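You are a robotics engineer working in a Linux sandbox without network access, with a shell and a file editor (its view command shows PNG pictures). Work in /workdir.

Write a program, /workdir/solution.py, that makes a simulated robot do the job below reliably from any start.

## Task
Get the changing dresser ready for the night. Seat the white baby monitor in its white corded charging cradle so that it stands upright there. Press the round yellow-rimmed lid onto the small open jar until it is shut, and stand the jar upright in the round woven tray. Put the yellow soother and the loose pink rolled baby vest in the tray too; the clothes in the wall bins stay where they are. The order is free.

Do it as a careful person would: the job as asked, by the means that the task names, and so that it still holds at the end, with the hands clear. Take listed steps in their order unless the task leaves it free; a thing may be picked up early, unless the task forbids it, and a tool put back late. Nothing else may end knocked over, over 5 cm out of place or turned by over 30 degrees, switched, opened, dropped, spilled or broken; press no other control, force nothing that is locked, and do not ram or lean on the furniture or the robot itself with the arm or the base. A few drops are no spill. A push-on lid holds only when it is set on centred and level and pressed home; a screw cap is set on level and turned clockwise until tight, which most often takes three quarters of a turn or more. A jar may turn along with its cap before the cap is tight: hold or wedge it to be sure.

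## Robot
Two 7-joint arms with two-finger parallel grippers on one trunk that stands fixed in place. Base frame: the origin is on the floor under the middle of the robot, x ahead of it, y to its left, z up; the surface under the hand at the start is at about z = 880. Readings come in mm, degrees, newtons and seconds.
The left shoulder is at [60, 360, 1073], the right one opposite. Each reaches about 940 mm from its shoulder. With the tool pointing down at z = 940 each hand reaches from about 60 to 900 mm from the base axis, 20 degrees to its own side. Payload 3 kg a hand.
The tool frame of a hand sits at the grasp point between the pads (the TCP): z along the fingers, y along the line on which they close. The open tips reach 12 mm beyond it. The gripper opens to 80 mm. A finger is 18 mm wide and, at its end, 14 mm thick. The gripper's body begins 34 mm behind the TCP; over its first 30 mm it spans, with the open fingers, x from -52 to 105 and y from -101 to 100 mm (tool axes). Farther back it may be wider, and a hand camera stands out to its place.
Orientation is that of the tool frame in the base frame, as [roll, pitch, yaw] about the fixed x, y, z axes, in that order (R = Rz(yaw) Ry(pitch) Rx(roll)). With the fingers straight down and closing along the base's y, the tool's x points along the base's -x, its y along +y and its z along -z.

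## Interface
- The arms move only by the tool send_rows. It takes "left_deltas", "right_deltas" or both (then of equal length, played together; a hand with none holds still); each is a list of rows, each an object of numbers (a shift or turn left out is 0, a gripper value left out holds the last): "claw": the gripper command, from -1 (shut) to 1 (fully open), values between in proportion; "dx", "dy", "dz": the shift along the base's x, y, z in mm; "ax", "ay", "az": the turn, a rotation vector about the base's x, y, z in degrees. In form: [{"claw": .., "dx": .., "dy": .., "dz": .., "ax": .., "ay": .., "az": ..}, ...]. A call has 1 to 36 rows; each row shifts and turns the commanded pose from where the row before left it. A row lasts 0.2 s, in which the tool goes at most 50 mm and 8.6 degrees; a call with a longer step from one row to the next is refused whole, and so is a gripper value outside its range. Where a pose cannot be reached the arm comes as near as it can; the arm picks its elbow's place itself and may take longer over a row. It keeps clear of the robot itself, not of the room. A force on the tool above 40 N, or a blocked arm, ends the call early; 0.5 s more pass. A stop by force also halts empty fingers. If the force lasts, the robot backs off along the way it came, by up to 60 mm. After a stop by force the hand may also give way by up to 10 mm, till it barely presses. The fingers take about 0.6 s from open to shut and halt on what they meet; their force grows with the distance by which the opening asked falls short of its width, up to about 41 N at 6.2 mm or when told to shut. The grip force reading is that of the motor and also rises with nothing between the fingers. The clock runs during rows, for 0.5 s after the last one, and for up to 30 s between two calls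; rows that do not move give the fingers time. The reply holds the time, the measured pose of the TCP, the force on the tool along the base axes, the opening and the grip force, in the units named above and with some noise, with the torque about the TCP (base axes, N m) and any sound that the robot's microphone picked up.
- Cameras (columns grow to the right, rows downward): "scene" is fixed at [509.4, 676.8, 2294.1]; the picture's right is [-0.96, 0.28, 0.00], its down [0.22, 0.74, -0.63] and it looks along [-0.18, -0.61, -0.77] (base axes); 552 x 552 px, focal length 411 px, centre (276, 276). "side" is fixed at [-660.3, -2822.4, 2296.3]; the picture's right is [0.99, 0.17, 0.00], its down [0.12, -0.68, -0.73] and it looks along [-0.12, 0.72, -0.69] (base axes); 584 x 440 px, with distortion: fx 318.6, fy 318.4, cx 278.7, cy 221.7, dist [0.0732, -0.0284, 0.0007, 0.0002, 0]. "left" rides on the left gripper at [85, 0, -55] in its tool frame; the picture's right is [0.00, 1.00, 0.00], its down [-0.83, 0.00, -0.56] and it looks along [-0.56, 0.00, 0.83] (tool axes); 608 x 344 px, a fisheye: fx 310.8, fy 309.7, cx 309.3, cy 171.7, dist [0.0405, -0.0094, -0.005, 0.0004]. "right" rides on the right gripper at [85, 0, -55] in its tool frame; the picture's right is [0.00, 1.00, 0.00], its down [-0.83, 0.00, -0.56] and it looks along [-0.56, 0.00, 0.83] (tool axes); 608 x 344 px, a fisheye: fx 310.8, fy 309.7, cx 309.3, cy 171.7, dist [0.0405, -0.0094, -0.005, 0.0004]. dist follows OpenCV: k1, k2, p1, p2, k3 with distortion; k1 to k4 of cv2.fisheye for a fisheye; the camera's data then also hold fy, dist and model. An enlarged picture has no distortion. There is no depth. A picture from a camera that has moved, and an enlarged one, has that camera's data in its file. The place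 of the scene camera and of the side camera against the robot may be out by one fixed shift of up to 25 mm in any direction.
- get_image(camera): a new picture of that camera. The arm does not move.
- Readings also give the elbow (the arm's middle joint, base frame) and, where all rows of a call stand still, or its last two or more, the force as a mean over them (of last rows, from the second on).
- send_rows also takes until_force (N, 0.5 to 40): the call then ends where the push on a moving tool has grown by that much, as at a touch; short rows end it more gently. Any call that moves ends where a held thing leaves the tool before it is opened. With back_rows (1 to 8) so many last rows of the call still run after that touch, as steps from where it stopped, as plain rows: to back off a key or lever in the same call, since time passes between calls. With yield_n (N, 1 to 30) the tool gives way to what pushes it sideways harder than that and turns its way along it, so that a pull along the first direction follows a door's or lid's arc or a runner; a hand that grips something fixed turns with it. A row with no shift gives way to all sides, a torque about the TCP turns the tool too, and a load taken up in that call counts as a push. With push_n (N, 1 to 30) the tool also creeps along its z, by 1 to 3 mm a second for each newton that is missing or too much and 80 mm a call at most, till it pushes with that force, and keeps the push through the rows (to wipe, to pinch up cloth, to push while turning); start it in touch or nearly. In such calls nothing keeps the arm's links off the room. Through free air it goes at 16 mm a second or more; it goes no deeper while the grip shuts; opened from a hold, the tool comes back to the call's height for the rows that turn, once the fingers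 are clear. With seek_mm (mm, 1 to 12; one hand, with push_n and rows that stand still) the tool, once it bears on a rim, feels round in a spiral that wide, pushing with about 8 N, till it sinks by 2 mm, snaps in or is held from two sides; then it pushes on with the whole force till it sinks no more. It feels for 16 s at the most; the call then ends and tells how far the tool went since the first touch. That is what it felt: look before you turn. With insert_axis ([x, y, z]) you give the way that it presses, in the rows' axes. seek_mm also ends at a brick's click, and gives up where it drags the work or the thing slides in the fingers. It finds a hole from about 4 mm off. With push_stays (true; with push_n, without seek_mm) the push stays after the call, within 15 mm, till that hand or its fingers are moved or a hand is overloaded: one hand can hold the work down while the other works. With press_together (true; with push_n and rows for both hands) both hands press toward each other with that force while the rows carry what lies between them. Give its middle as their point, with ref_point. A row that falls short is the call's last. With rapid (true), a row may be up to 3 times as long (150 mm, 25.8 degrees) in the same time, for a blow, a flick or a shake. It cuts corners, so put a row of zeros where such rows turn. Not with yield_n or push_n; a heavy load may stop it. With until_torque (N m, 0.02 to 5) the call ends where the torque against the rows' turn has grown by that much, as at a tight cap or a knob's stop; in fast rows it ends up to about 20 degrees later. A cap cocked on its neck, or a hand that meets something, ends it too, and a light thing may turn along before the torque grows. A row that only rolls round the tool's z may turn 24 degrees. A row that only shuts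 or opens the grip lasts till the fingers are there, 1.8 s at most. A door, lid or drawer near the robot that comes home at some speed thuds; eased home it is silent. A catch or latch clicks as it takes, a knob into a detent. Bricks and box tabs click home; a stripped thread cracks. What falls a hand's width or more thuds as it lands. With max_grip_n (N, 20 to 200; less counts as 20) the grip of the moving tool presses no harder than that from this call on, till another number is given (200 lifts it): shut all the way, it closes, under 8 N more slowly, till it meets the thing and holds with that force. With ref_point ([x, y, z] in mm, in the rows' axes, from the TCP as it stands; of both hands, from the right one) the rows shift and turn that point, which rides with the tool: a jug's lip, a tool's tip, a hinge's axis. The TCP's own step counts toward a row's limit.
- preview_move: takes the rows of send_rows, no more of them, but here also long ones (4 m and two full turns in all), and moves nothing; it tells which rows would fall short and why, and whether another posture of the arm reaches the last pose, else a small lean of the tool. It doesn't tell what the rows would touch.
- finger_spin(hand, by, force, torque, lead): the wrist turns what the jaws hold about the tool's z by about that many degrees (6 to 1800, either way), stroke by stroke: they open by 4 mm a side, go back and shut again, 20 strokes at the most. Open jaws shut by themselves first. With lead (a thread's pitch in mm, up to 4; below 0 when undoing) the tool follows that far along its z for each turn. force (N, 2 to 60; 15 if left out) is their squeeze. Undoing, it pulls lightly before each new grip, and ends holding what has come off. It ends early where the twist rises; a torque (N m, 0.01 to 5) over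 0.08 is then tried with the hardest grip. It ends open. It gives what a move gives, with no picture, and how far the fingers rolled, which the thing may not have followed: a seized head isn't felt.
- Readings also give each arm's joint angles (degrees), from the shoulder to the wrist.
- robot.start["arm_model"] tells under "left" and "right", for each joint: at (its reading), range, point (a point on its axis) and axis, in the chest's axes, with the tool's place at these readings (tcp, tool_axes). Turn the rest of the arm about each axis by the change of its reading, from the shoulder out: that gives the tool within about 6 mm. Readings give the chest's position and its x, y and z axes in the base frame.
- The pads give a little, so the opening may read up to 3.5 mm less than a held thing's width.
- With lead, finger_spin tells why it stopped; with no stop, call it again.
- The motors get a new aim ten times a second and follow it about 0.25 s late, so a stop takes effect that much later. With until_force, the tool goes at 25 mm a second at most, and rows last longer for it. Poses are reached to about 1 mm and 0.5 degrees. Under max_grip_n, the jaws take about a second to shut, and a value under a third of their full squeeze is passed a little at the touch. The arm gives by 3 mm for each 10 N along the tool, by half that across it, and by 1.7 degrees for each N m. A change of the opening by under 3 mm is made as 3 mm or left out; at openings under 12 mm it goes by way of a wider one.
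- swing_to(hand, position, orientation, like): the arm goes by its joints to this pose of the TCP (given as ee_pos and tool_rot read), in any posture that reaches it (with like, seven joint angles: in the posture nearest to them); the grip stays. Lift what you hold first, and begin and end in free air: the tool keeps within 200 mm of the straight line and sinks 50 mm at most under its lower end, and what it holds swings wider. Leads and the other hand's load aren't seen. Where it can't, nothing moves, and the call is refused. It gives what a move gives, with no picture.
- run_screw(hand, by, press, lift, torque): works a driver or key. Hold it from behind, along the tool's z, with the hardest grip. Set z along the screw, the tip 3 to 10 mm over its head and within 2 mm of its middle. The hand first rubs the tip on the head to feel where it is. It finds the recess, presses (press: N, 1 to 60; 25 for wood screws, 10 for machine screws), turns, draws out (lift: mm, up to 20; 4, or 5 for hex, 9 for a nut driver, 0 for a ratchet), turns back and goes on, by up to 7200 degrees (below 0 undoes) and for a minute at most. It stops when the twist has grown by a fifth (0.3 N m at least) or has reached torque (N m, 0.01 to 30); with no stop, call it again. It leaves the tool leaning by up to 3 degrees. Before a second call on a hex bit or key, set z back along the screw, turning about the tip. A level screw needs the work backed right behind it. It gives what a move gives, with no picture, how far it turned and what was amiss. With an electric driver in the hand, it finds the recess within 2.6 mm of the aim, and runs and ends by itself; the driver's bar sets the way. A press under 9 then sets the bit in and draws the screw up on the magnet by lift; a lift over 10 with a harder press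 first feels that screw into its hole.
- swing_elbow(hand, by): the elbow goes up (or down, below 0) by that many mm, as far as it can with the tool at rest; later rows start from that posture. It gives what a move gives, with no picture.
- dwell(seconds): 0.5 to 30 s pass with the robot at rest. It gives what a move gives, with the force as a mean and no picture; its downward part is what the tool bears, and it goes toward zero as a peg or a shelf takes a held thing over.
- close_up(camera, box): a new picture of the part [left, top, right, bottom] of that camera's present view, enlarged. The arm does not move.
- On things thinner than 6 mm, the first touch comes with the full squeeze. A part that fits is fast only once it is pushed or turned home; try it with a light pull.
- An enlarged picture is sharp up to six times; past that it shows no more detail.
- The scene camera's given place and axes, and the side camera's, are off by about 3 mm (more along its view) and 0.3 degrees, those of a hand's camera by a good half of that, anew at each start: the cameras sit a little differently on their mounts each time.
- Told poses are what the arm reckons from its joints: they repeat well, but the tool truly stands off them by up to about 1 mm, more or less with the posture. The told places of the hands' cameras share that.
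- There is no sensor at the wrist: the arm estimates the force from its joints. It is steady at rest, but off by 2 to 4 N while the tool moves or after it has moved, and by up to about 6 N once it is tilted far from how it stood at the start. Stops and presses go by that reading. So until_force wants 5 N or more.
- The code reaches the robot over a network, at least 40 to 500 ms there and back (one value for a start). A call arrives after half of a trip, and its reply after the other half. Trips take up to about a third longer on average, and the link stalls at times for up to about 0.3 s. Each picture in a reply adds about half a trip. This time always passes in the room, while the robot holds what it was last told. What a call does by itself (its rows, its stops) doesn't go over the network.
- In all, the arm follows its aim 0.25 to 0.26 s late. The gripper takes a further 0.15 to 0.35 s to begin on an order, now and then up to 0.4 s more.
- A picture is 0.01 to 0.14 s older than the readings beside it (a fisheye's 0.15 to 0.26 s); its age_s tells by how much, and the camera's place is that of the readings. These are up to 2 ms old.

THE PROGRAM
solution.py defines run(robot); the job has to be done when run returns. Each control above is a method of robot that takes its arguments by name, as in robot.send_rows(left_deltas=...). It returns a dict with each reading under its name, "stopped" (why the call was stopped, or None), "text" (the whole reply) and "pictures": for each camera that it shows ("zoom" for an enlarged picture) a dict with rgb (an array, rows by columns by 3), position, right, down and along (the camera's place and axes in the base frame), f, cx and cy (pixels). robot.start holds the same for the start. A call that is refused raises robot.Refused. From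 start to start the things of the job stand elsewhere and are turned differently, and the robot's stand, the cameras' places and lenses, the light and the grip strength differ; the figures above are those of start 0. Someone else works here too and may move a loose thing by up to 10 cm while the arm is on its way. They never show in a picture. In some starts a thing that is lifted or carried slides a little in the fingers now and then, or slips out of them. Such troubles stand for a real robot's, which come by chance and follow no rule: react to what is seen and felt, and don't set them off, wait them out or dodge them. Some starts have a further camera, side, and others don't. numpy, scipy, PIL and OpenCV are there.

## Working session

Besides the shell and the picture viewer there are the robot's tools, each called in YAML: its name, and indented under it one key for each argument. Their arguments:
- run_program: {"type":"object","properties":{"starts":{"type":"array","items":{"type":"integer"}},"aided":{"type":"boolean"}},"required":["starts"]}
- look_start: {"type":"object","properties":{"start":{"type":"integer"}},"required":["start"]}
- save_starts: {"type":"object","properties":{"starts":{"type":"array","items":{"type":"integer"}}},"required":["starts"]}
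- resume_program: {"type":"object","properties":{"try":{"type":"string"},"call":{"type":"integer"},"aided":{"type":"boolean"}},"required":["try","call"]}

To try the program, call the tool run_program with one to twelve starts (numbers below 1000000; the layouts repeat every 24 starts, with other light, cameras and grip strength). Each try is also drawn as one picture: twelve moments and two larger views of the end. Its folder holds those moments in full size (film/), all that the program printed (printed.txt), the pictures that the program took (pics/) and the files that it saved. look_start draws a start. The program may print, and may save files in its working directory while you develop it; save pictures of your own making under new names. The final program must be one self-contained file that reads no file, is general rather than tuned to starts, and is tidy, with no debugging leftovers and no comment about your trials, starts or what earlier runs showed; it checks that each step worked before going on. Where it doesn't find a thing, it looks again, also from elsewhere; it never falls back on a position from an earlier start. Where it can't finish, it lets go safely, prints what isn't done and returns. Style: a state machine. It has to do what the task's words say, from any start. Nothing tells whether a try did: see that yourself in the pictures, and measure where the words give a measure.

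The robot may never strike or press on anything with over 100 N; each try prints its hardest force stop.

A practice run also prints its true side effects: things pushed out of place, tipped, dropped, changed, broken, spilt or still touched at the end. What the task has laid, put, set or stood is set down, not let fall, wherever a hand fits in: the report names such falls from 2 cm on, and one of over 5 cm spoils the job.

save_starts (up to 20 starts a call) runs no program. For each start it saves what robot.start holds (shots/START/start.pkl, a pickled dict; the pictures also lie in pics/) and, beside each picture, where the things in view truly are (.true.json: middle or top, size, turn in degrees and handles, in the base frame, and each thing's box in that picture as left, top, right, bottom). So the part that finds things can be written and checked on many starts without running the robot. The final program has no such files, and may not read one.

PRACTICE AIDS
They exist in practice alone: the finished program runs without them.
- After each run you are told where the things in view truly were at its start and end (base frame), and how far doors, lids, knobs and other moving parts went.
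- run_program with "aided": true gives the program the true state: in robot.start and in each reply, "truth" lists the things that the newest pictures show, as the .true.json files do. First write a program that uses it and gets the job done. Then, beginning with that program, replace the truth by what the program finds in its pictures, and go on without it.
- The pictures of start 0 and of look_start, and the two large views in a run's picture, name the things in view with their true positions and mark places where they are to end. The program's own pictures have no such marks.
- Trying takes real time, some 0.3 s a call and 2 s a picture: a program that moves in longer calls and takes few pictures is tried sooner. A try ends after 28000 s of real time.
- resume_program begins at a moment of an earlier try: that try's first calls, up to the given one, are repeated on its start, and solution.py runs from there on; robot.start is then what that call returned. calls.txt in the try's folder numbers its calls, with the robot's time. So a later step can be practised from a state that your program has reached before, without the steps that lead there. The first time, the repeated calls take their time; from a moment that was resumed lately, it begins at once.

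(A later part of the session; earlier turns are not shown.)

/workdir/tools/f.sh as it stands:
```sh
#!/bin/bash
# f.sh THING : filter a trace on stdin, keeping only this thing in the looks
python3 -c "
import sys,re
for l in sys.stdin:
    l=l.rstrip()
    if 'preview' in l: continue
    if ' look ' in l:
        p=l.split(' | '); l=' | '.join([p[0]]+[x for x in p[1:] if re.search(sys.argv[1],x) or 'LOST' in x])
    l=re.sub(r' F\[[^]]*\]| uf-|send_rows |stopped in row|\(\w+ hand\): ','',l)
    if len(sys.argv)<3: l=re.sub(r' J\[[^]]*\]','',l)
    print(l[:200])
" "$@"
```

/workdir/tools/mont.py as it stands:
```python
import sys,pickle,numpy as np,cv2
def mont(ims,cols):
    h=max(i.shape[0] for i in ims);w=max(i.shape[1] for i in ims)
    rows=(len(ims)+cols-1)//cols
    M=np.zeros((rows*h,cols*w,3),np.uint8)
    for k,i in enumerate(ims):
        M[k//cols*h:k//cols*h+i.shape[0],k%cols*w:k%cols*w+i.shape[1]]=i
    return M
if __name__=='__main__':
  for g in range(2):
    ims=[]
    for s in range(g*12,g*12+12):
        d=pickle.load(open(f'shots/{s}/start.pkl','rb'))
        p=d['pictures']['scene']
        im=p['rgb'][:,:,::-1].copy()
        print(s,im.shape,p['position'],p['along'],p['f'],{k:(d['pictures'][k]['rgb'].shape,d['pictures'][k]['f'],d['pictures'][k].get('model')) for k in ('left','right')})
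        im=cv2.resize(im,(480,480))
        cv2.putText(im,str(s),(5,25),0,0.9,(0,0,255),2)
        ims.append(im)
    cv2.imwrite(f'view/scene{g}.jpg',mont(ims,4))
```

```bash
cd /workdir; ls runs/021_start318; grep -n '!!\|MOVE' runs/021_start318/trace.txt; awk '/MOVE soother/{f=1} f' runs/021_start318/trace.txt | tools/f.sh sooth | head -120
```

```text
calls.txt
film
film.png
log.pkl
pics
printed.txt
solution.py
trace.txt
8:  MOVE monitor left cost 4.6 w66 [599 31 977 -9 45] -> [688 108 1005 -5 45]  cpu0.1
23:!! CARRY: the monitor slipped from the fingers
31:  MOVE monitor left cost 4.8 w66 [597 50 977 -7 45] -> [688 108 1005 -5 45]  cpu0.2
64:  MOVE lid left cost 1.3 w71 [342 74 893 -75 -0] -> [380 182 936 -55 0]  cpu0.1
95:  MOVE vest right cost 1.4 w48 [454 -154 904 10 -0] -> [508 -457 910 -50 0]  cpu0.4
131:  MOVE soother right cost 2.3 w16 [552 -48 901 1 -0] -> [550 -399 907 21 0]  cpu2.1
156:  MOVE soother right cost 2.3 w16 [554 -209 901 50 -0] -> [508 -357 907 50 0]  cpu1.3
175:!! CARRY: the soother slipped from the fingers
192:  MOVE shut jar right cost 2.6 w62 [380 182 910 90 -0] -> [421 -487 916 50 0]  cpu2.1
237:!! tries {'monitor': 2, 'setbacks': 2, 'soother': 2} pics 69 cpu 26
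  MOVE soother right cost 2.3 w16 [552 -48 901 1 -0] -> [550 -399 907 21 0]  cpu2.1
APPROACH
  #111 t137 r n12 [553.0 -47.5 970.8 0.7 -0.3] w49.7 g0.1
  #112 look r | soothe s0.93v1.0 e[-0.5 0.2]
  #113 t140 r n9 uf8 [551.7 -49.2 936.1 0.6 -0.0] w49.7 g0.1
  #114 look r | soothe s0.94v1.0 e[-0.4 0.2]
  #115 t143 r n10 uf8 [551.5 -49.2 901.6 0.6 -0.0] w49.7 g0.1
  #116 look r | soothe s0.96v0.9 e[-0.0 0.2]
GRASP
  #117 t146 r n1 [551.0 -49.3 901.7 0.6 0.2] w16.1 g18.2
  #118 t147 r n2 [551.0 -49.3 901.7 0.6 0.2] w16.1 g17.8
  #119 t148 r n4 [550.8 -48.8 916.3 0.6 0.2] w16.1 g18.2
  #120 look r | *soothe s0.91v0.6 e[0.3 -0.2 0.1] in[-1.4 -0.4 21.7]
CARRY
  #122 t151 r n7 [551.2 -129.3 916.1 10.2 0.3] w16.1 g17.5
  #123 look r | *soothe s0.90v0.7 e[0.2 -0.2 -0.1] in[-0.8 -0.1 21.7]
  #124 t154 r n6 [549.5 -208.8 916.3 20.7 0.5] w14.9 g20.4
  #125 look r | *soothe s0.96v0.8 e[1.0 -0.2 -1.5] in[-5.7 -0.5 37.3]
  #126 t157 r n14 uf7 [550.0 -208.6 916.2 20.7 0.3] w14.9 g20.5  3 TOUCH
  #127 t158 r n2 [550.0 -208.6 916.2 20.8 0.3] w49.9 g0.1
  #128 t160 r n6 [549.7 -208.8 951.5 20.7 0.3] w49.9 g0.1
SURVEY
  #130 t163 r n11 [285.0 -290.4 1219.4 -4.3 -7.9] w79.9 g0.1
  #131 look r | soothe s0.88v1.0 e[0.2 -1.9]
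CHOOSE
  MOVE soother right cost 2.3 w16 [554 -209 901 50 -0] -> [508 -357 907 50 0]  cpu1.3
APPROACH
  #133 t168 r n11 [553.8 -208.7 971.1 50.0 -0.0] w51.6 g0.2
  #134 look r | soothe s0.95v1.0 e[1.0 0.3]
  #135 t170 r n10 uf8 [555.5 -206.1 935.8 50.3 -0.0] w51.6 g0.1
  #136 look r | soothe s0.96v1.0 e[0.9 0.3]
  #137 t173 r n9 uf8 [555.2 -207.1 900.7 50.3 -0.0] w51.6 g0.1
  #138 look r | soothe s0.96v1.0 e[0.9 0.3]
GRASP
  #139 t176 r n1 [555.2 -207.1 900.8 50.3 -0.0] w15.4 g18.1
  #140 t176 r n2 [555.2 -207.1 900.8 50.3 -0.0] w15.4 g17.7
  #141 t178 r n4 [555.2 -207.5 916.3 50.3 -0.1] w15.4 g17.7
  #142 look r | *soothe s0.95v0.7 e[0.6 0.2 0.1] in[-0.2 -0.5 20.7]
CARRY
  #144 t180 r n4 [547.1 -232.0 916.3 50.4 -0.7] w15.4 g17.9
  #145 look r | *soothe s0.95v0.7 e[0.5 -0.3 0.4]T1 in[-0.4 -0.6 20.4]
  #146 t182 r n6 [547.1 -231.8 976.3 50.4 -0.6] w15.4 g17.7
  #147 look r | *soothe s0.94v0.7 e[0.3 -0.1 0.3]T1 in[-0.4 -0.3 20.5]
  #148 t184 r n9 [508.7 -354.4 977.3 50.2 -0.4] w10.3 g0.1  7 the held thing left the tool
!! CARRY: the soother slipped from the fingers
RECOVER
  #149 t186 r n2 [508.7 -354.2 977.6 50.2 -0.5] w49.9 g0.0
  #150 t188 r n6 [508.6 -353.8 1012.2 50.2 -0.7] w49.9 g0.0
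SURVEY
  #152 t191 r n10 [285.4 -291.6 1220.4 -4.6 -7.7] w79.9 g0.1
  #153 look r | soothe s0.46v0.8 LOST
  #155 t193 r n7 [249.6 -470.5 1229.9 -0.2 -0.1] w79.9 g0.0
  #157 t196 l n11 [316.5 106.7 1219.8 -4.6 -8.0] w79.9 g0.1
  #158 look l | soothe s0.54v0.6 LOST
  #159 t198 swing_elb l n0 [316.8 107.5 1220.1 -4.6 -8.0] w79.9 g0.1
  #161 t201 l n11 [250.0 470.1 1230.2 0.2 -0.1] w79.9 g0.1
  #163 t203 r n9 [418.8 -250.5 1169.7 -4.2 -11.7] w79.9 g0.1
  #164 look r | soothe s0.61v0.7 LOST
  #166 t206 r n8 [355.2 -427.2 1160.2 -44.5 -10.3] w79.9 g0.0
  #167 look r | soothe s0.66v0.7 @[505 -384 903]y154 tilt113 e[1.4 0.2]T123
CHOOSE
  MOVE shut jar right cost 2.6 w62 [380 182 910 90 -0] -> [421 -487 916 50 0]  cpu2.1
APPROACH
  #169 t213 r n20 [380.8 181.2 979.7 90.0 0.1] w79.9 g0.1
  #170 look r
  #171 t216 r n9 uf8 [380.9 182.1 945.7 89.9 0.1] w79.9 g0.2
  #172 look r
  #173 t219 r n10 uf8 [381.0 182.9 909.3 90.0 -0.1] w79.9 g0.1
  #174 look r
GRASP
  #175 t221 r n1 [381.0 182.9 909.2 89.9 -0.1] w61.9 g29.1
  #176 t222 r n2 [381.1 182.9 909.2 90.0 -0.1] w61.9 g28.7
  #177 t223 r n4 [380.7 183.1 924.1 90.0 -0.1] w61.9 g28.8
  #178 look r
CARRY
  #180 t227 r n8 [387.4 71.6 940.2 83.2 0.2] w61.9 g28.9
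  #181 look r
  #182 t230 r n8 [394.3 -40.2 956.4 77.0 0.5] w61.9 g29.1
  #183 look r
  #184 t232 r n8 [399.7 -151.5 973.5 69.9 0.9] w61.9 g28.6
  #185 look r
  #186 t234 r n8 [407.2 -263.9 988.8 63.3 1.2] w61.9 g28.9
  #187 look r | soothe s0.41v0.8 LOST
  #188 t237 r n8 [414.1 -375.3 1005.6 56.6 1.3] w61.9 g29.3
  #189 look r | soothe s0.71v0.6 tilt113 e[3.3 2.1]T123
  #190 t240 r n8 [419.9 -487.5 1021.9 49.9 1.5] w61.9 g28.5
  #191 look r
  #192 t242 r n7 [420.2 -486.8 932.3 50.0 2.0] w61.9 g28.8
  #193 look r
SET_DOWN
  #194 t245 r n21 uf6 [421.2 -487.0 916.0 50.0 1.9] w61.9 g28.4  8 TOUCH
RELEASE
  #195 t246 r n2 [421.2 -487.0 916.0 50.0 1.9] w79.7 g0.1
  #196 t248 r n7 [419.5 -488.7 985.9 50.0 1.9] w79.7 g0.0
  #197 look r | soothe s0.49v0.4 tilt113 e[3.3 2.1]T123
SURVEY
  #199 t251 r n10 [285.0 -291.7 1220.1 -4.2 -8.3] w79.7 g0.0
  #200 look r | soothe s0.45v0.8 LOST
  #201 t253 swing_elb r n0 [285.1 -291.9 1220.0 -4.2 -8.3] w79.7 g0.1
  #203 t255 r n7 [249.5 -469.3 1230.2 -0.3 0.3] w79.7 g0.0
  #205 t258 l n11 [316.1 106.8 1219.7 -4.5 -8.1] w79.9 g0.1
  #206 look l | soothe s0.67v0.6 @[506 -399 903]y159 tilt113 e[2.1 -15.1]T123
CHOOSE
FINISH
  #208 t262 l n11 [250.6 470.7 1229.8 0.1 -0.0] w79.9 g0.0
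camera errors ['[0.1 -0.9 1.8]', '[0.7 -0.5 2.6]']
!! tries {'monitor': 2, 'setbacks': 2, 'soother': 2} pics 69 cpu 26
```

```bash
cd /workdir; awk '/MOVE lid/{exit} {print}' runs/021_start319/trace.txt | tools/f.sh 'monit|cradle' | head -130
```

```text
  #0 look l | cradle s0.90v1.0 @[665 123 896]y-2 | tray s0.11v0.8 LOST | monito s0.88v1.0 @[510 -69 936]y139 e[-0.8 -1.7] | jar s0.01v0.8 LOST | lid LOST | soothe LOST | vest LOST
  #0 look r | cradle s0.95v1.0 | monito s0.87v1.0 e[-0.5 -0.5] | jar LOST | lid LOST | soothe s0.27v0.3 LOST | vest LOST
SURVEY
  #2 t4 r n9 [250.1 -469.9 1229.4 0.0 -0.0] w80.0 g0.1
  #4 t6 l n8 [294.3 106.0 1220.1 -2.0 -7.9] w80.0 g0.1
  #5 look l | cradle s0.90v1.0 | monito s0.85v0.6 e[-0.5 -0.5]
CHOOSE
  MOVE monitor left cost 4.7 w34 [505 -73 976 49 30] -> [666 131 1004 -92 30]  cpu0.2
APPROACH
  #7 t10 l n11 [482.8 -100.4 1035.9 49.0 29.9] w68.0 g0.0
  #8 look l | monito s0.89v0.8 e[0.2 0.8]
  #9 t13 l n10 uf8 [494.2 -84.6 1006.8 49.0 29.9] w68.0 g0.1
  #10 look l | monito s0.89v0.7 e[0.6 1.2]
  #11 t16 l n10 uf8 [506.3 -72.1 975.5 48.5 30.0] w68.0 g0.0
  #12 look l | monito s0.97v0.5 e[0.3 1.8]
GRASP
  #13 t18 l n1 [506.3 -72.0 975.5 48.5 30.0] w34.0 g32.4
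  #14 t19 l n2 [506.3 -72.0 975.5 48.5 30.0] w34.0 g32.1
  #15 t20 l n4 [506.0 -72.5 990.4 48.6 30.3] w34.0 g32.5
  #16 look l | *monito s0.97v0.4 e[0.6 1.3 -0.8] in[40.6 0.5 87.7]
CARRY
  #18 t23 l n4 [506.5 -72.1 1018.7 48.6 30.3] w34.0 g32.3
  #19 look l | *monito s0.96v0.4 e[-0.0 1.5 -0.5] in[40.8 0.4 87.6]
  #20 t24 l n5 [510.0 -34.3 1018.3 30.7 30.1] w34.0 g31.9
  #21 look l | *monito s0.95v0.4 e[0.4 0.8 -0.9] in[40.9 0.0 87.5]
  #22 t26 l n5 [513.6 3.2 1018.3 13.3 30.2] w34.0 g31.9
  #23 look l | cradle s0.89v0.5 e[-2.0 -1.1] | *monito s0.96v0.4 e[1.0 1.0 -0.6] in[40.8 0.1 87.2]
  #24 t28 l n5 [518.8 41.2 1018.8 -4.5 30.4] w10.2 g0.1  5 the held thing left the tool
!! CARRY: the monitor slipped from the fingers
RECOVER
  #25 t30 l n2 [519.0 41.3 1018.9 -4.6 30.4] w68.2 g0.1
  #26 t32 l n6 [501.0 42.4 1048.5 -4.6 30.4] w68.2 g0.0
SURVEY
  #28 t34 l n9 [294.3 106.1 1220.3 -2.0 -7.7] w80.0 g0.0
  #29 look l | cradle s0.91v1.0 | monito s0.73v1.0 @[540 37 936]y102 e[-1.5 -2.6]
CHOOSE
  MOVE monitor left cost 3.4 w34 [533 35 976 12 30] -> [666 131 1004 -92 30]  cpu0.2
APPROACH
  #31 t38 l n9 [498.9 27.6 1036.1 11.6 29.5] w67.9 g0.1
  #32 look l | cradle s0.87v0.5 e[-2.0 -1.1] | monito s0.86v0.7 e[-0.6 -0.3]
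  #33 t41 l n10 uf8 [516.5 34.0 1007.0 11.6 30.0] w67.9 g0.0
  #34 look l | cradle s0.87v0.4 e[-2.0 -1.1] | monito s0.85v0.6 e[0.1 -0.1]
  #35 t44 l n10 uf8 [534.4 37.3 976.0 11.1 30.0] w67.9 g0.0
  #36 look l | monito s0.96v0.4 e[-0.1 -0.2]
GRASP
  #37 t46 l n1 [534.4 37.4 976.0 11.1 30.0] w34.0 g31.8
  #38 t47 l n2 [534.4 37.4 976.0 11.1 30.0] w34.0 g31.4
  #39 t48 l n4 [534.3 37.8 990.5 11.1 30.0] w34.0 g31.5
  #40 look l | *monito s0.83v0.4 e[0.9 0.3 13.5] in[42.9 0.3 87.2]
CARRY
  #42 t50 l n4 [534.4 37.7 1020.1 11.1 30.0] w34.0 g31.9
  #43 look l | cradle s0.87v0.4 e[-2.0 -1.1] | *monito s0.81v0.3 e[1.3 0.3 12.1] in[43.9 0.2 87.8]
  #44 t52 l n7 [566.9 61.5 1019.5 -14.5 30.7] w34.0 g32.0
  #45 look l | cradle s0.88v0.7 e[0.7 -0.8] | *monito s0.79v0.4 e[1.1 -0.5 11.4]T1 in[44.8 0.2 88.7]
  #46 t55 l n7 [599.5 83.7 1019.8 -40.3 30.4] w34.0 g31.5
  #47 look l | cradle s0.82v0.7 e[-1.5 0.1] | *monito s0.82v0.4 e[0.6 -0.3 8.5] in[46.5 0.5 90.1]
  #48 t57 l n7 [632.8 108.5 1019.9 -66.0 30.9] w34.0 g31.5
  #49 look l | cradle s0.78v0.4 e[-1.5 0.1] | *monito s0.96v0.4 e[0.2 -1.0 8.7]T1 in[45.9 0.3 90.5]
  #50 t60 l n7 [665.1 130.2 1019.9 -91.3 30.9] w34.0 g32.5
  #51 look l | cradle s0.80v0.4 e[-1.5 0.1] | *monito s0.96v0.4 e[0.1 -0.7 9.7]T1 in[45.4 0.4 90.8]
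  #53 t61 l n3 [666.3 132.6 1024.1 -90.9 31.4] w34.0 g31.7
  #54 look l | cradle s0.79v0.3 e[-1.5 0.1] | *monito s0.96v0.4 e[-1.0 -0.6 9.0]T1 in[44.8 0.1 91.1]
SET_DOWN
  #55 t63 l n20 uf6 [666.5 132.7 1018.9 -90.8 30.9] w34.0 g32.0  5 TOUCH
  #56 t64 l n18 uf9 [666.6 132.3 1018.8 -90.8 30.6] w34.0 g32.2  4 TOUCH
  #57 look l | cradle s0.80v0.4 e[-1.5 0.1] | *monito s0.96v0.4 e[-0.5 -0.3 9.6]T1 in[44.7 0.2 91.2]
  #58 t66 l n4 [665.9 132.5 1033.2 -90.8 30.7] w34.0 g32.0
!! SET_DOWN: the monitor met something above its place
RECOVER
CARRY
  #60 t68 l n4 [626.7 140.8 1033.1 -90.7 30.8] w34.0 g32.0
  #61 look l | cradle s0.95v0.4 e[-1.5 0.1] | *monito s0.93v0.6 e[-0.0 -0.9 1.4]T1 in[48.7 0.4 97.5]
  #62 t70 l n4 [588.8 149.1 1032.7 -90.6 30.9] w34.0 g31.9
  #63 look l | cradle s0.95v0.7 e[-3.4 0.7] | *monito s0.95v0.7 e[-0.2 -0.5 1.6]T1 in[49.3 0.3 96.4]
  #64 t72 l n4 [549.9 157.4 1033.2 -90.6 30.4] w34.0 g32.3
  #65 look l | cradle s0.85v0.8 e[-2.3 0.8] | *monito s0.92v0.8 e[-0.1 -0.9 2.1] in[49.3 0.3 96.4]
  #66 t73 l n4 [538.2 120.4 1032.2 -90.6 30.4] w34.0 g32.1
  #67 look l | cradle s0.84v0.6 e[-2.3 0.8] | *monito s0.92v0.8 e[0.2 0.1 2.1] in[49.3 0.3 96.4]
  #68 t75 l n5 [526.0 81.4 1033.0 -90.6 30.4] w34.0 g32.1
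  #69 look l | cradle s0.81v0.3 e[-2.3 0.8] | *monito s0.96v0.7 e[-0.1 -0.0 2.5] in[49.2 0.2 96.9]
  #70 t77 l n4 [514.4 44.0 1031.9 -90.7 30.3] w34.0 g32.1
  #71 look l | *monito s0.92v0.7 e[-0.7 -0.4 2.4] in[49.2 0.2 96.9] | soothe s0.14v0.8 LOST
  #72 t78 l n4 [513.6 44.5 1005.0 -90.7 30.3] w34.0 g31.9
  #73 look l | *monito s0.92v0.8 e[-0.5 0.1 2.5] in[49.2 0.2 96.9] | soothe s0.13v0.8 LOST
SET_DOWN
  #74 t81 l n21 uf6 [514.2 44.0 990.6 -90.7 30.3] w34.0 g32.3  8 TOUCH
RELEASE
  #75 t83 l n2 [514.2 44.0 990.6 -90.6 30.3] w68.0 g0.1
  #76 t85 l n7 [514.5 80.4 1051.0 -90.6 30.3] w68.0 g0.1
  #77 look l | cradle s0.86v0.2 e[-2.3 0.8] | monito s0.87v1.0 e[-0.3 -0.4] | soothe s0.08v0.8 LOST
SURVEY
  #79 t89 l n15 [294.5 104.4 1219.7 -1.3 -7.7] w80.0 g0.0
  #80 look l | cradle s0.86v1.0 | monito s0.75v1.0 e[-0.3 -0.4]
  #81 t91 swing_elb l n0 [294.7 104.8 1219.7 -1.4 -7.7] w80.0 g0.0
CHOOSE
  MOVE monitor left cost 3.4 w34 [514 45 976 -91 30] -> [665 133 1004 -92 30]  cpu0.2
APPROACH
  #83 t95 l n15 [514.5 79.4 1036.7 -90.8 30.0] w68.4 g0.0
  #84 look l | cradle s0.83v0.2 e[-2.3 0.8] | monito s0.87v1.0 e[-0.2 0.0]
  #85 t97 l n9 uf8 [514.5 63.2 1006.2 -90.9 30.0] w68.4 g0.0
  #86 look l | cradle s0.90v0.2 e[-2.3 0.8] | monito s0.89v0.9 e[0.2 -0.4]
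  #87 t100 l n10 uf8 [514.6 44.5 976.0 -90.9 30.0] w68.4 g0.1
  #88 look l | monito s0.96v0.7 e[-0.1 0.3]
GRASP
  #89 t103 l n1 [514.6 44.6 976.0 -90.8 30.0] w34.0 g32.1
  #90 t104 l n2 [514.6 44.6 976.0 -90.8 30.0] w34.0 g32.1
  #91 t105 l n4 [514.0 44.7 990.8 -90.8 30.0] w34.0 g32.4
  #92 look l | *monito s0.97v0.6 e[-0.1 1.0 -0.1] in[40.6 0.0 87.3]
CARRY
  #94 t107 l n4 [538.0 73.7 1000.6 -90.8 29.4] w34.0 g32.1
  #95 look l | cradle s0.88v0.3 e[-2.3 0.8] | *monito s0.96v0.6 e[-0.2 0.3 -0.0]T1 in[40.3 0.1 87.0]
  #96 t109 l n4 [561.9 104.7 1009.4 -90.8 29.3] w34.0 g31.9
  #97 look l | cradle s0.84v0.5 e[-2.3 0.8] | *monito s0.97v0.6 e[-0.3 0.4 0.6]T1 in[40.8 0.1 86.9]
  #98 t110 l n4 [585.0 132.4 1019.5 -91.3 28.3] w34.0 g32.3
  #99 look l | cradle s0.94v0.7 e[-3.2 1.3] | *monito s0.97v0.6 e[-0.3 -0.7 0.6]T2 in[41.1 0.1 86.8]
  #100 t112 l n5 [625.5 132.4 1019.0 -90.9 28.7] w34.0 g31.7
  #101 look l | cradle s0.93v0.5 e[-3.2 1.3] | *monito s0.97v0.5 e[-0.4 -1.0 1.3]T1 in[40.8 0.3 85.6]
  #102 t114 l n4 [665.4 130.6 1018.6 -91.4 28.7] w34.0 g31.7
  #103 look l | cradle s0.86v0.4 e[-3.2 1.3] | *monito s0.96v0.4 e[-0.8 -0.0 0.9]T1 in[41.5 0.3 85.2]
SET_DOWN
  #104 t117 l n21 uf6 [664.8 131.5 1004.3 -91.3 29.7] w34.0 g31.8  9 TOUCH
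RELEASE
  #105 t118 l n2 [664.8 131.4 1004.4 -91.3 29.2] w68.0 g0.0
  #106 t120 l n7 [665.8 165.7 1064.7 -91.3 29.2] w68.0 g0.1
  #107 look l | cradle s0.84v0.4 e[-3.2 1.3] | monito s0.83v0.6 e[-0.6 0.2]
SURVEY
  #109 t126 l n22 [293.3 111.0 1219.8 -2.8 -8.0] w80.0 g0.0
  #110 look l | cradle s0.91v0.6 | monito s0.58v0.3 e[-0.6 0.2]
  #111 t128 swing_elb l n0 [293.5 111.1 1219.6 -2.8 -8.0] w80.0 g0.1
CHOOSE
```

```bash
cd /workdir; awk '/MOVE lid/{f=1} /MOVE (vest|soother|shut)/{if(f)exit} f' runs/021_start325/trace.txt | tools/f.sh 'lid|jar' | head -100
```

```text
  MOVE lid left cost 2.2 w71 [327 118 893 -45 -0] -> [322 218 936 -105 0]  cpu0.1
APPROACH
  #39 t45 l n8 [327.3 117.1 962.7 -45.1 -0.1] w80.1 g0.1
  #40 look l | jar s0.97v0.7 e[-0.0 -0.1] | lid s0.93v1.0 e[0.3 -0.1]
  #41 t48 l n9 uf8 [327.2 119.9 929.2 -45.1 0.3] w80.1 g0.0
  #42 look l | jar s0.97v0.6 e[-0.4 0.3] | lid s0.95v1.0 e[0.3 0.4]
  #43 t50 l n10 uf8 [327.1 120.9 893.0 -45.1 -0.2] w80.1 g0.1
  #44 look l | jar s0.96v0.4 e[-0.4 0.3] | lid s0.95v1.0 e[0.2 0.3]
GRASP
  #45 t52 l n1 [327.1 120.9 893.0 -45.1 -0.1] w71.3 g27.0
  #46 t53 l n2 [327.1 120.9 893.0 -45.1 -0.2] w71.1 g27.1
  #47 t55 l n4 [327.0 120.7 908.0 -45.1 -0.4] w71.1 g27.4
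  #48 look l | jar s0.96v0.5 e[-0.5 0.3] | *lid s0.96v1.0 e[0.3 0.4 -0.4] in[-0.5 -0.0 13.1]
CARRY
  #50 t57 l n5 [326.9 120.9 950.7 -45.1 -0.4] w71.1 g27.1
  #51 look l | jar s0.97v0.7 e[-0.2 0.2] | *lid s0.95v1.0 e[0.3 0.5 0.1] in[-0.7 -0.1 13.3]
  #52 t59 l n8 [404.7 175.4 958.6 -74.8 -0.2] w70.6 g25.6
  #53 look l | jar s0.86v0.8 e[-0.6 -0.4] | *lid s0.92v1.0 e[0.1 0.2 -0.2] in[-1.4 0.1 13.5]
  #54 t62 l n8 [322.0 220.1 966.2 -105.3 -0.8] w70.6 g26.0
  #55 look l | jar s0.89v0.5 e[-0.6 -0.4] | *lid s0.67v1.0 e[-0.4 0.8 0.0]T1 in[-0.7 -0.3 12.9]
  #57 t65 l n6 [321.8 220.3 966.5 -85.6 -1.7] w70.6 g25.6
  #58 look l | jar s0.90v0.4 e[-0.6 -0.4] | *lid s0.81v1.0 e[-0.7 1.0 -0.3]T2 in[-0.6 -0.5 13.6]
  #60 t67 l n6 [321.7 220.0 966.2 -105.4 -1.3] w70.6 g25.4
  #61 look l | jar s0.88v0.4 e[-0.6 -0.4] | *lid s0.68v1.0 e[0.2 1.0 0.1]T1 in[-0.5 -0.5 12.8]
  #63 t71 l n6 [321.6 219.1 965.8 -85.6 -1.8] w70.6 g25.9
  #64 look l | jar s0.89v0.4 e[-0.6 -0.4] | *lid s0.81v1.0 e[0.2 0.9 0.4]T2 in[-0.5 -0.4 13.1]
  #66 t73 l n6 [321.9 220.5 965.9 -105.4 -1.2] w70.6 g25.8
  #67 look l | jar s0.88v0.4 e[-0.6 -0.4] | *lid s0.67v1.0 e[-0.4 0.5 0.6]T1 in[-0.5 -0.3 13.1]
  #69 t77 l n6 [322.1 219.1 965.7 -85.6 -1.7] w70.6 g26.1
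  #70 look l | jar s0.90v0.4 e[-0.6 -0.4] | *lid s0.81v1.0 e[-0.2 0.9 0.1]T2 in[-0.5 -0.3 13.4]
  #72 t79 l n6 [320.9 220.1 966.7 -105.0 -1.4] w70.6 g25.7
  #73 look l | jar s0.87v0.4 e[-0.6 -0.4] | *lid s0.67v1.0 e[-0.2 1.2 0.7]T1 in[-0.3 -0.2 12.8]
  #75 t83 l n9 [322.4 219.1 966.4 -65.5 -1.9] w70.6 g25.2
  #76 look l | jar s0.93v0.5 e[-0.6 -0.4] | *lid s0.95v1.0 e[0.2 0.7 -0.2]T2 in[-0.7 -0.4 13.4]
  #78 t86 l n9 [321.1 219.8 966.1 -105.0 -0.9] w70.6 g26.1
  #79 look l | jar s0.88v0.5 e[-0.6 -0.4] | *lid s0.68v1.0 e[-0.2 0.8 0.2]T1 in[-0.4 -0.2 12.6]
  #81 t90 l n6 [321.3 219.7 965.9 -85.6 -2.1] w70.6 g26.0
  #82 look l | jar s0.90v0.4 e[-0.6 -0.4] | *lid s0.80v1.0 e[0.2 0.8 0.7]T2 in[-0.3 -0.1 13.0]
!! CARRY: the lid doesn't get over its place
RECOVER
CARRY
  #84 t92 l n7 [379.1 163.8 966.0 -65.3 -0.9] w70.6 g26.1
  #85 look l | jar s0.97v0.6 e[-0.1 -0.6] | *lid s0.93v1.0 e[0.4 -0.1 -0.7]T1 in[-1.2 -0.1 13.4]
  #86 t94 l n7 [447.8 97.2 936.5 -65.3 -0.9] w70.2 g24.3
  #87 look l | *lid s0.94v1.0 e[-0.2 0.7 -0.3]T1 in[-0.7 -0.2 13.5]
  #88 t97 l n7 [515.8 32.3 908.3 -65.8 -1.0] w70.2 g24.3
  #89 look l | *lid s0.96v1.0 e[-0.3 1.2 -0.4]T1 in[-0.3 -0.2 13.4]
SET_DOWN
  #90 t99 l n20 uf6 [517.0 32.0 893.6 -65.9 -0.9] w70.2 g24.4  9 TOUCH
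RELEASE
  #91 t101 l n2 [515.9 32.1 893.3 -65.9 -0.9] w80.1 g0.1
  #92 t103 l n7 [516.1 31.6 963.4 -65.9 -0.9] w80.1 g0.1
  #93 look l | lid s0.93v1.0 e[-0.2 0.3]
SURVEY
  #95 t106 l n11 [300.4 154.2 1219.7 -1.9 -8.5] w80.1 g0.1
  #96 look l | jar s0.87v1.0 e[-0.1 -0.6] | lid s0.85v1.0 e[-0.2 0.3]
CHOOSE
  MOVE lid right cost 2.3 w71 [516 31 893 9 0] -> [322 219 936 9 -0]  cpu0.2
APPROACH
  #98 t109 l n10 [249.9 469.6 1230.0 0.1 0.2] w80.1 g0.0
  #100 t113 r n16 [516.0 31.7 962.7 9.3 -0.2] w80.1 g0.1
  #101 look r | lid s0.95v1.0 e[-1.4 -0.6]
  #102 t115 r n9 uf8 [514.9 30.7 928.6 9.3 -0.1] w80.1 g0.1
  #103 look r | lid s0.95v1.0 e[-1.6 -0.5]
  #104 t118 r n10 uf8 [514.0 30.3 893.3 9.3 -0.0] w80.1 g0.0
  #105 look r | lid s0.91v1.0 e[-1.9 -0.5]
GRASP
  #106 t120 r n1 [513.7 30.3 893.6 9.3 0.5] w71.1 g26.9
  #107 t121 r n2 [513.7 30.3 893.5 9.3 0.5] w71.1 g27.1
  #108 t122 r n4 [513.9 30.3 908.7 9.3 0.4] w71.1 g27.6
  #109 look r | *lid s0.95v1.0 e[-1.2 -0.6 -0.7]T1 in[-0.8 0.0 14.2]
CARRY
  #111 t125 r n6 [463.7 79.3 908.2 9.3 0.4] w71.1 g27.3
  #112 look r | *lid s0.95v1.0 e[-1.3 -0.6 -1.1]T1 in[-0.9 -0.0 14.0]
  #113 t127 r n6 [414.0 128.0 908.6 9.3 0.5] w71.1 g26.8
  #114 look r | jar s0.92v0.2 e[-0.1 -0.6] | *lid s0.95v1.0 e[-0.9 -0.1 -0.8] in[-1.0 -0.3 14.2]
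  #115 t129 r n5 [413.8 128.5 967.1 8.9 0.5] w71.1 g26.8
  #116 look r | jar s0.91v0.6 e[-0.1 -0.6] | *lid s0.94v1.0 e[-0.6 -0.4 -1.6] in[-1.5 -0.2 14.4]
  #117 t131 r n6 [367.7 173.4 967.1 9.4 0.7] w71.1 g27.2
  #118 look r | jar s0.98v1.0 e[-0.6 -0.3] | *lid s0.94v1.0 e[-0.8 -0.4 -1.3] in[-1.4 -0.1 14.2]
  #119 t133 r n6 [320.3 219.1 967.1 9.4 0.5] w71.1 g27.8
  #120 look r | jar s0.94v0.5 e[-0.6 -0.3] | *lid s0.96v1.0 e[-1.4 0.2 -1.1]T1 in[-1.2 -0.1 13.9]
PRESS
  #121 t134 r n4 uf8 [320.5 219.3 952.9 9.4 0.5] w71.1 g27.1
  #122 t138 r n17 uf8 [320.4 220.3 937.9 9.4 0.6] w71.1 g27.3  15 TOUCH
  #123 look r | jar s0.91v0.2 e[-0.6 -1.3] | *lid s0.93v1.0 e[-0.5 -0.4 -0.3] in[-1.0 0.0 13.9]
  #124 t140 r n16 uf18 [320.7 220.6 937.9 9.4 0.7] w71.1 g27.2  8 TOUCH
  #125 t143 r n16 uf26 [320.6 220.5 936.6 9.4 0.6] w71.1 g26.6  12 TOUCH heard: snap
RELEASE
  #126 t144 r n2 [320.6 219.6 936.4 9.4 0.5] w80.1 g0.1
  #127 t146 r n7 [320.4 219.6 1006.5 9.4 0.1] w80.1 g0.0
  #128 look r
SURVEY
  #130 t150 r n14 [285.3 -246.2 1219.4 -1.9 -7.8] w80.1 g0.2
  #131 look r | vest s0.34v1.0 LOST
  #133 t153 r n8 [249.4 -469.8 1230.9 -0.1 0.1] w80.1 g0.2
  #135 t156 l n10 [299.9 153.9 1220.2 -2.2 -8.0] w80.1 g0.0
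  #136 look l
CHOOSE
```

```bash
cd /workdir/tools; cat th.py; cat th2.py; cat rp.py; OMP_NUM_THREADS=1 timeout 200 python3 th.py 21.319:16 21.319:40 21.319:45 21.319:51
```

```text
"""held tracking replay: th.py [RUN:N ...] (all held looks if none)"""
from rp import *
import time
np.set_printoptions(precision=1,suppress=True,linewidth=200)
def one(e,draw=None):
    p,cov=picture(e); sc=scene_of(e['scene']); sc.__dict__.setdefault('anchor',None); L=e['load']
    sq=e['pose']@np.diag([1,min((e['opening']+2.5)/L.width,1),1,1]); t=time.time()
    P=sc.track_held(p,cov,L.name,sq,L.pose); t=time.time()-t
    T=e['T'].get(NAMES[L.name]); k=KINDS[L.name]
    if P is None: return f"{e['run']}:{e['n']} {L.name} NONE",True,p,e['pose']@L.pose
    W=e['pose']@P; c=apply(W,(k.points.min(0)+k.points.max(0))/2); err=c-T['centre'] if T else np.zeros(3)
    tilt=angle_between(W[:3,2],UP)
    return f"{e['run']}:{e['n']} {L.name} err {err} tilt {tilt:.0f} true {T and T.get('tilt',0)} t{t:.1f}",t>0.5 or np.abs(err).max()>4 and L.name not in('vest','shut jar'),p,W
if len(sys.argv)>1 and ':' in sys.argv[1]:
    ims=[]
    for a in sys.argv[1:]:
        r,n=a.split(':'); e=[e for e in looks(r) if e['n']==int(n)][0]; s,_,p,W=one(e); print(s); ims.append(overlay(p,{e['load'].name:W}))
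    cv2.imwrite('/workdir/view/a.jpg',mont(ims,2),[1,90])
else:
    for d in sorted(sum([glob.glob(f'/workdir/runs/{int(a):03d}_start*') for a in sys.argv[1:]],[])):
        r=os.path.basename(d).replace('_start','.')
        for e in looks(r):
            if e['load']:
                s,bad,_,_=one(e)
                if bad: print(s)
from rp import *
from multiprocessing import Pool
np.set_printoptions(precision=1,suppress=True,linewidth=200)
_blind=Scene.blind
def variant(v,sc,p,cov,name,sq,pose):
    if 'B' in v: sc.blind=lambda *a:(lambda b:Blind(b.covered,b.covered))(_blind(sc,*a))
    P=sc.track_held(p,cov,name,sq,pose)
    if 'C' in v:
        b=sc.blind(p,cov,name,None); k=KINDS[name]
        d=np.abs(apply(P-pose,k.points)).max()
        if judge(p,k,sq@P,b).score<judge(p,k,sq@pose,b).score+0.006*(d-3): P=pose
    return P,judge(p,KINDS[name],sq@P,sc.blind(p,cov,name,None)).edge-(name in sc.unseen)
V=['A','B']
def one(d):
    r=os.path.basename(d).replace('_start','.'); out=[]; cur=None; last=None
    for e in looks(r):
        L=e['load']
        if not L or L.name not in os.environ.get('W','monitor').split(','): cur=None; continue
        if cur is None: cur={v:L.pose for v in V}
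        p,cov=picture(e); T=e['T'].get(NAMES[L.name]); k=KINDS[L.name]; row=[]
        sq=e['pose']@np.diag([1,min((e['opening']+2.5)/L.width,1),1,1])
        for v in V:
            cur[v],un=variant(v,scene_of(e['scene']),p,cov,L.name,sq,cur[v])
            c=apply(e['pose']@cur[v],(k.points.min(0)+k.points.max(0))/2); row+=[np.linalg.norm(c-T['centre']) if T else np.nan,un]
        if T: out.append((L.name,r,e['n'],row))
    return out
if __name__=='__main__':
    R=sum(Pool(2).map(one,sorted(sum([glob.glob(f'/workdir/runs/{int(a):03d}_start*') for a in sys.argv[1:]],[]))),[])
    for n in KINDS:
        X=[x for x in R if x[0]==n]
        if not X: continue
        A=np.array([x[3] for x in X],float); print(n,len(A),V,'unseen',(A[:,1::2]<0).sum(0),'edges',[[(X[i][1][1:],X[i][2],round(float(A[i,j]),2)) for i in np.argsort(A[:,j])[:8]] for j in (1,3)]); A=A[:,::2]; print(np.percentile(A,[50,90,97,100],axis=0))
        for i in np.argsort(-A.max(axis=1))[:6]: print('   ',X[i][1:3],A[i])
"""replay helpers: rp.py RUN n1 n2 ... [-z name] draws the looks with the fitted poses"""
import sys,glob,pickle,os; sys.path[:0]=['/workdir','/workdir/tools']
from core import *
from mont import mont
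NAMES = {"monitor": "baby monitor", "cradle": "monitor cradle", "jar": "clay mask jar", "shut jar": "clay mask jar", "lid": "lid",
         "soother": "soother", "vest": "rolled baby vest", "tray": "seagrass tray"}
def rundir(r):
    a,_,b=str(r).partition('.'); return glob.glob(f'/workdir/runs/{int(a):03d}_start{b or "*"}')[0]
def scene_of(d):
    s=Scene(); s.__dict__.update(copy.deepcopy(d)); return s
def looks(r):
    d=rundir(r); L=pickle.load(open(d+'/log.pkl','rb'))
    fs=[f for f in sorted(glob.glob(d+'/pics/*.png'),key=lambda f:int(os.path.basename(f).split('_')[0])) if f.endswith(('left.png','right.png'))]
    assert len(fs)==len(L),(len(fs),len(L))
    for e,f in zip(L,fs):
        e['file']=f; h=e['side']; e['run']=r
        e['pose']=frame(e['reading'][h+'_ee_pos'],*e['reading'][h+'_tool_rot'][::-1]); e['opening']=e['reading'][h+'_gripper_width']
        if d.endswith('014_start90') and h=='left': e['wood']=[(0.052,-0.29)]
        e['T']={t['name']:t for t in e['truth']}
        for k in('load','load_after'): e[k]=Load(*e[k]) if e[k] else None
    return L
def picture(e,correct=True):
    p=Picture(dict(e['data'],rgb=cv2.imread(e['file'])[:,:,::-1].copy()),np.reshape(e['wood'],(-1,2)))
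    if correct and e['error'] is not None: p.position=p.position-e['pose'][:3,:3]@e['error']
    cov=p.mask_of([apply(e['pose'],block(np.minimum(a,b),np.maximum(a,b))) for a,b in finger_boxes(e['opening'])],grow=2)
    return p,cov
def overlay(p,poses,k=1,box=None,colour=(255,0,0),im=None):
    if im is None: im=cv2.resize(p.rgb[:,:,::-1].copy(),None,fx=k,fy=k,interpolation=cv2.INTER_CUBIC)
    for n,P in poses.items():
        for part in KINDS[n].parts_shown(P,p.position):
            pts=apply(P,part.points)
            if ((pts-p.position)@p.axes[2]).max()>0:
                cv2.polylines(im,[np.clip(((p.project(p.outline(pts))+.5)*k-.5)*8,-1e5,1e5).astype(np.int32)],True,colour,1,cv2.LINE_AA,3)
    return im
def crop(im,p,pt,k,w=600,h=460):
    c=(p.project(pt)*k).astype(int); x=int(np.clip(c[0]-w//2,0,im.shape[1]-w)); y=int(np.clip(c[1]-h//2,0,im.shape[0]-h)); return im[y:y+h,x:x+w]
if __name__=='__main__':
    a=sys.argv[1:]; z=None; k=1
    if '-z' in a: i=a.index('-z'); z=a[i+1]; k=float(a[i+2]); a=a[:i]
    L={e['n']:e for e in looks(a[0])}; ims=[]
    for n in a[1:]:
        e=L[int(n)]; p,cov=picture(e); sc=scene_of(e['after'])
        held=e['load_after'].name if e['load_after'] else None
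        im=overlay(p,{n:P for n,P in sc.poses.items() if n not in sc.lost or n==held},k)
        im=overlay(p,{n:P for n,P in sc.poses.items() if n in sc.lost and n!=held},k,colour=(0,0,255),im=im)
        if z: im=crop(im,p,sc.middle(z),k).copy()
        cv2.putText(im,str(n),(4,14),0,0.5,(0,0,255),1); ims.append(im)
    cv2.imwrite('/workdir/view/a.jpg',mont(ims,min(3,len(ims)) if len(ims)!=4 else 2),[1,92])
21.319:16 monitor err [ 0.6  1.3 -0.8] tilt 0 true 0 t0.1
21.319:40 monitor err [ 0.9  0.3 13.5] tilt 1 true 0 t0.0
21.319:45 monitor err [ 1.1 -0.5 11.4] tilt 1 true 1 t0.1
21.319:51 monitor err [ 0.1 -0.7  9.7] tilt 0 true 1 t0.0
```

View /workdir/view/a.jpg

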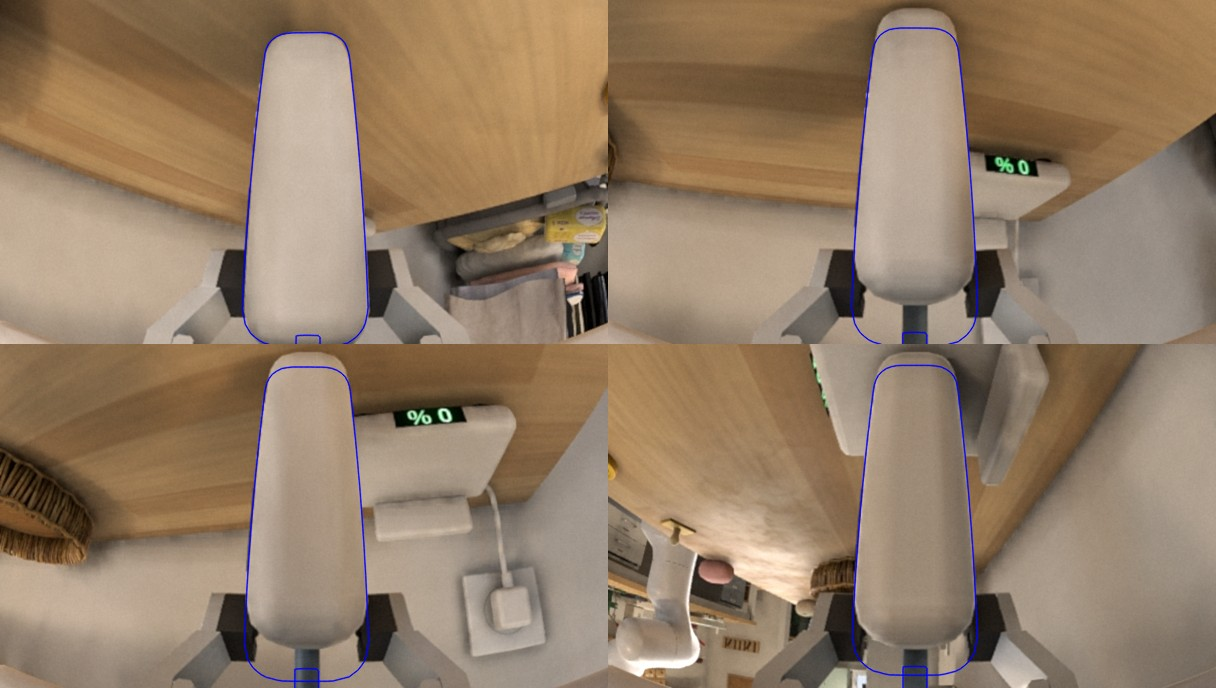

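```bash
cd /workdir/tools; cat ed.py; W=monitor,lid,soother OMP_NUM_THREADS=1 timeout 550 python3 th2.py 20 21 | cut -c1-260
```

```text
def sub(f,a,b,n=1):
    f='/workdir/src/'+f if '/' not in f else f
    s=open(f).read(); assert s.count(a)>=1,(f,a); assert n==0 or s.count(a)==n,(f,a,s.count(a)); open(f,'w').write(s.replace(a,b))
lid 135 ['A', 'B'] unseen [0 0] edges [[('20.57', 78, 0.77), ('20.57', 75, 0.81), ('21.325', 73, 0.83), ('21.325', 67, 0.84), ('21.325', 55, 0.84), ('21.325', 79, 0.84), ('21.325', 61, 0.84), ('20.57', 73, 0.88)], [('20.57', 78, 0.77), ('20.57', 75, 0.81), ('2
[[1.1 1.1]
 [1.7 1.7]
 [1.8 1.8]
 [2.1 2.1]]
    ('021.329', 108) [2.1 2.1]
    ('021.323', 107) [1.9 1.9]
    ('021.329', 115) [1.9 1.9]
    ('021.323', 114) [1.8 1.8]
    ('021.325', 112) [1.8 1.8]
    ('021.323', 117) [1.8 1.8]
monitor 226 ['A', 'B'] unseen [0 5] edges [[('21.328', 90, 0.71), ('21.319', 45, 0.71), ('21.319', 43, 0.74), ('20.222', 27, 0.75), ('21.319', 47, 0.76), ('21.319', 40, 0.77), ('21.322', 148, 0.77), ('21.323', 202, 0.78)], [('20.222', 22, -0.8), ('20.222', 27,
[[ 1.5  1.4]
 [ 2.7  2.4]
 [ 9.6 12.6]
 [30.4 26.2]]
    ('021.323', 202) [30.4  3.1]
    ('021.323', 204) [28.5  2. ]
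    ('021.323', 199) [26.3 26.2]
    ('020.222', 27) [ 0.9 17. ]
    ('020.222', 20) [ 0.9 15.8]
    ('020.222', 25) [ 0.8 15.4]
soother 160 ['A', 'B'] unseen [0 0] edges [[('20.260', 86, 0.76), ('20.260', 84, 0.78), ('20.260', 80, 0.81), ('20.260', 78, 0.81), ('20.260', 82, 0.81), ('20.260', 75, 0.82), ('21.222', 135, 0.84), ('20.204', 91, 0.85)], [('20.260', 86, 0.76), ('20.260', 84, 
[[1.  1. ]
 [1.7 1.7]
 [2.4 2.4]
 [3.3 3.3]]
    ('020.219', 123) [3.3 3.3]
    ('020.219', 119) [2.9 2.9]
    ('021.319', 198) [2.8 2.8]
    ('021.319', 200) [2.7 2.7]
    ('021.325', 193) [2.6 2.6]
    ('020.219', 121) [2.4 2.4]
```

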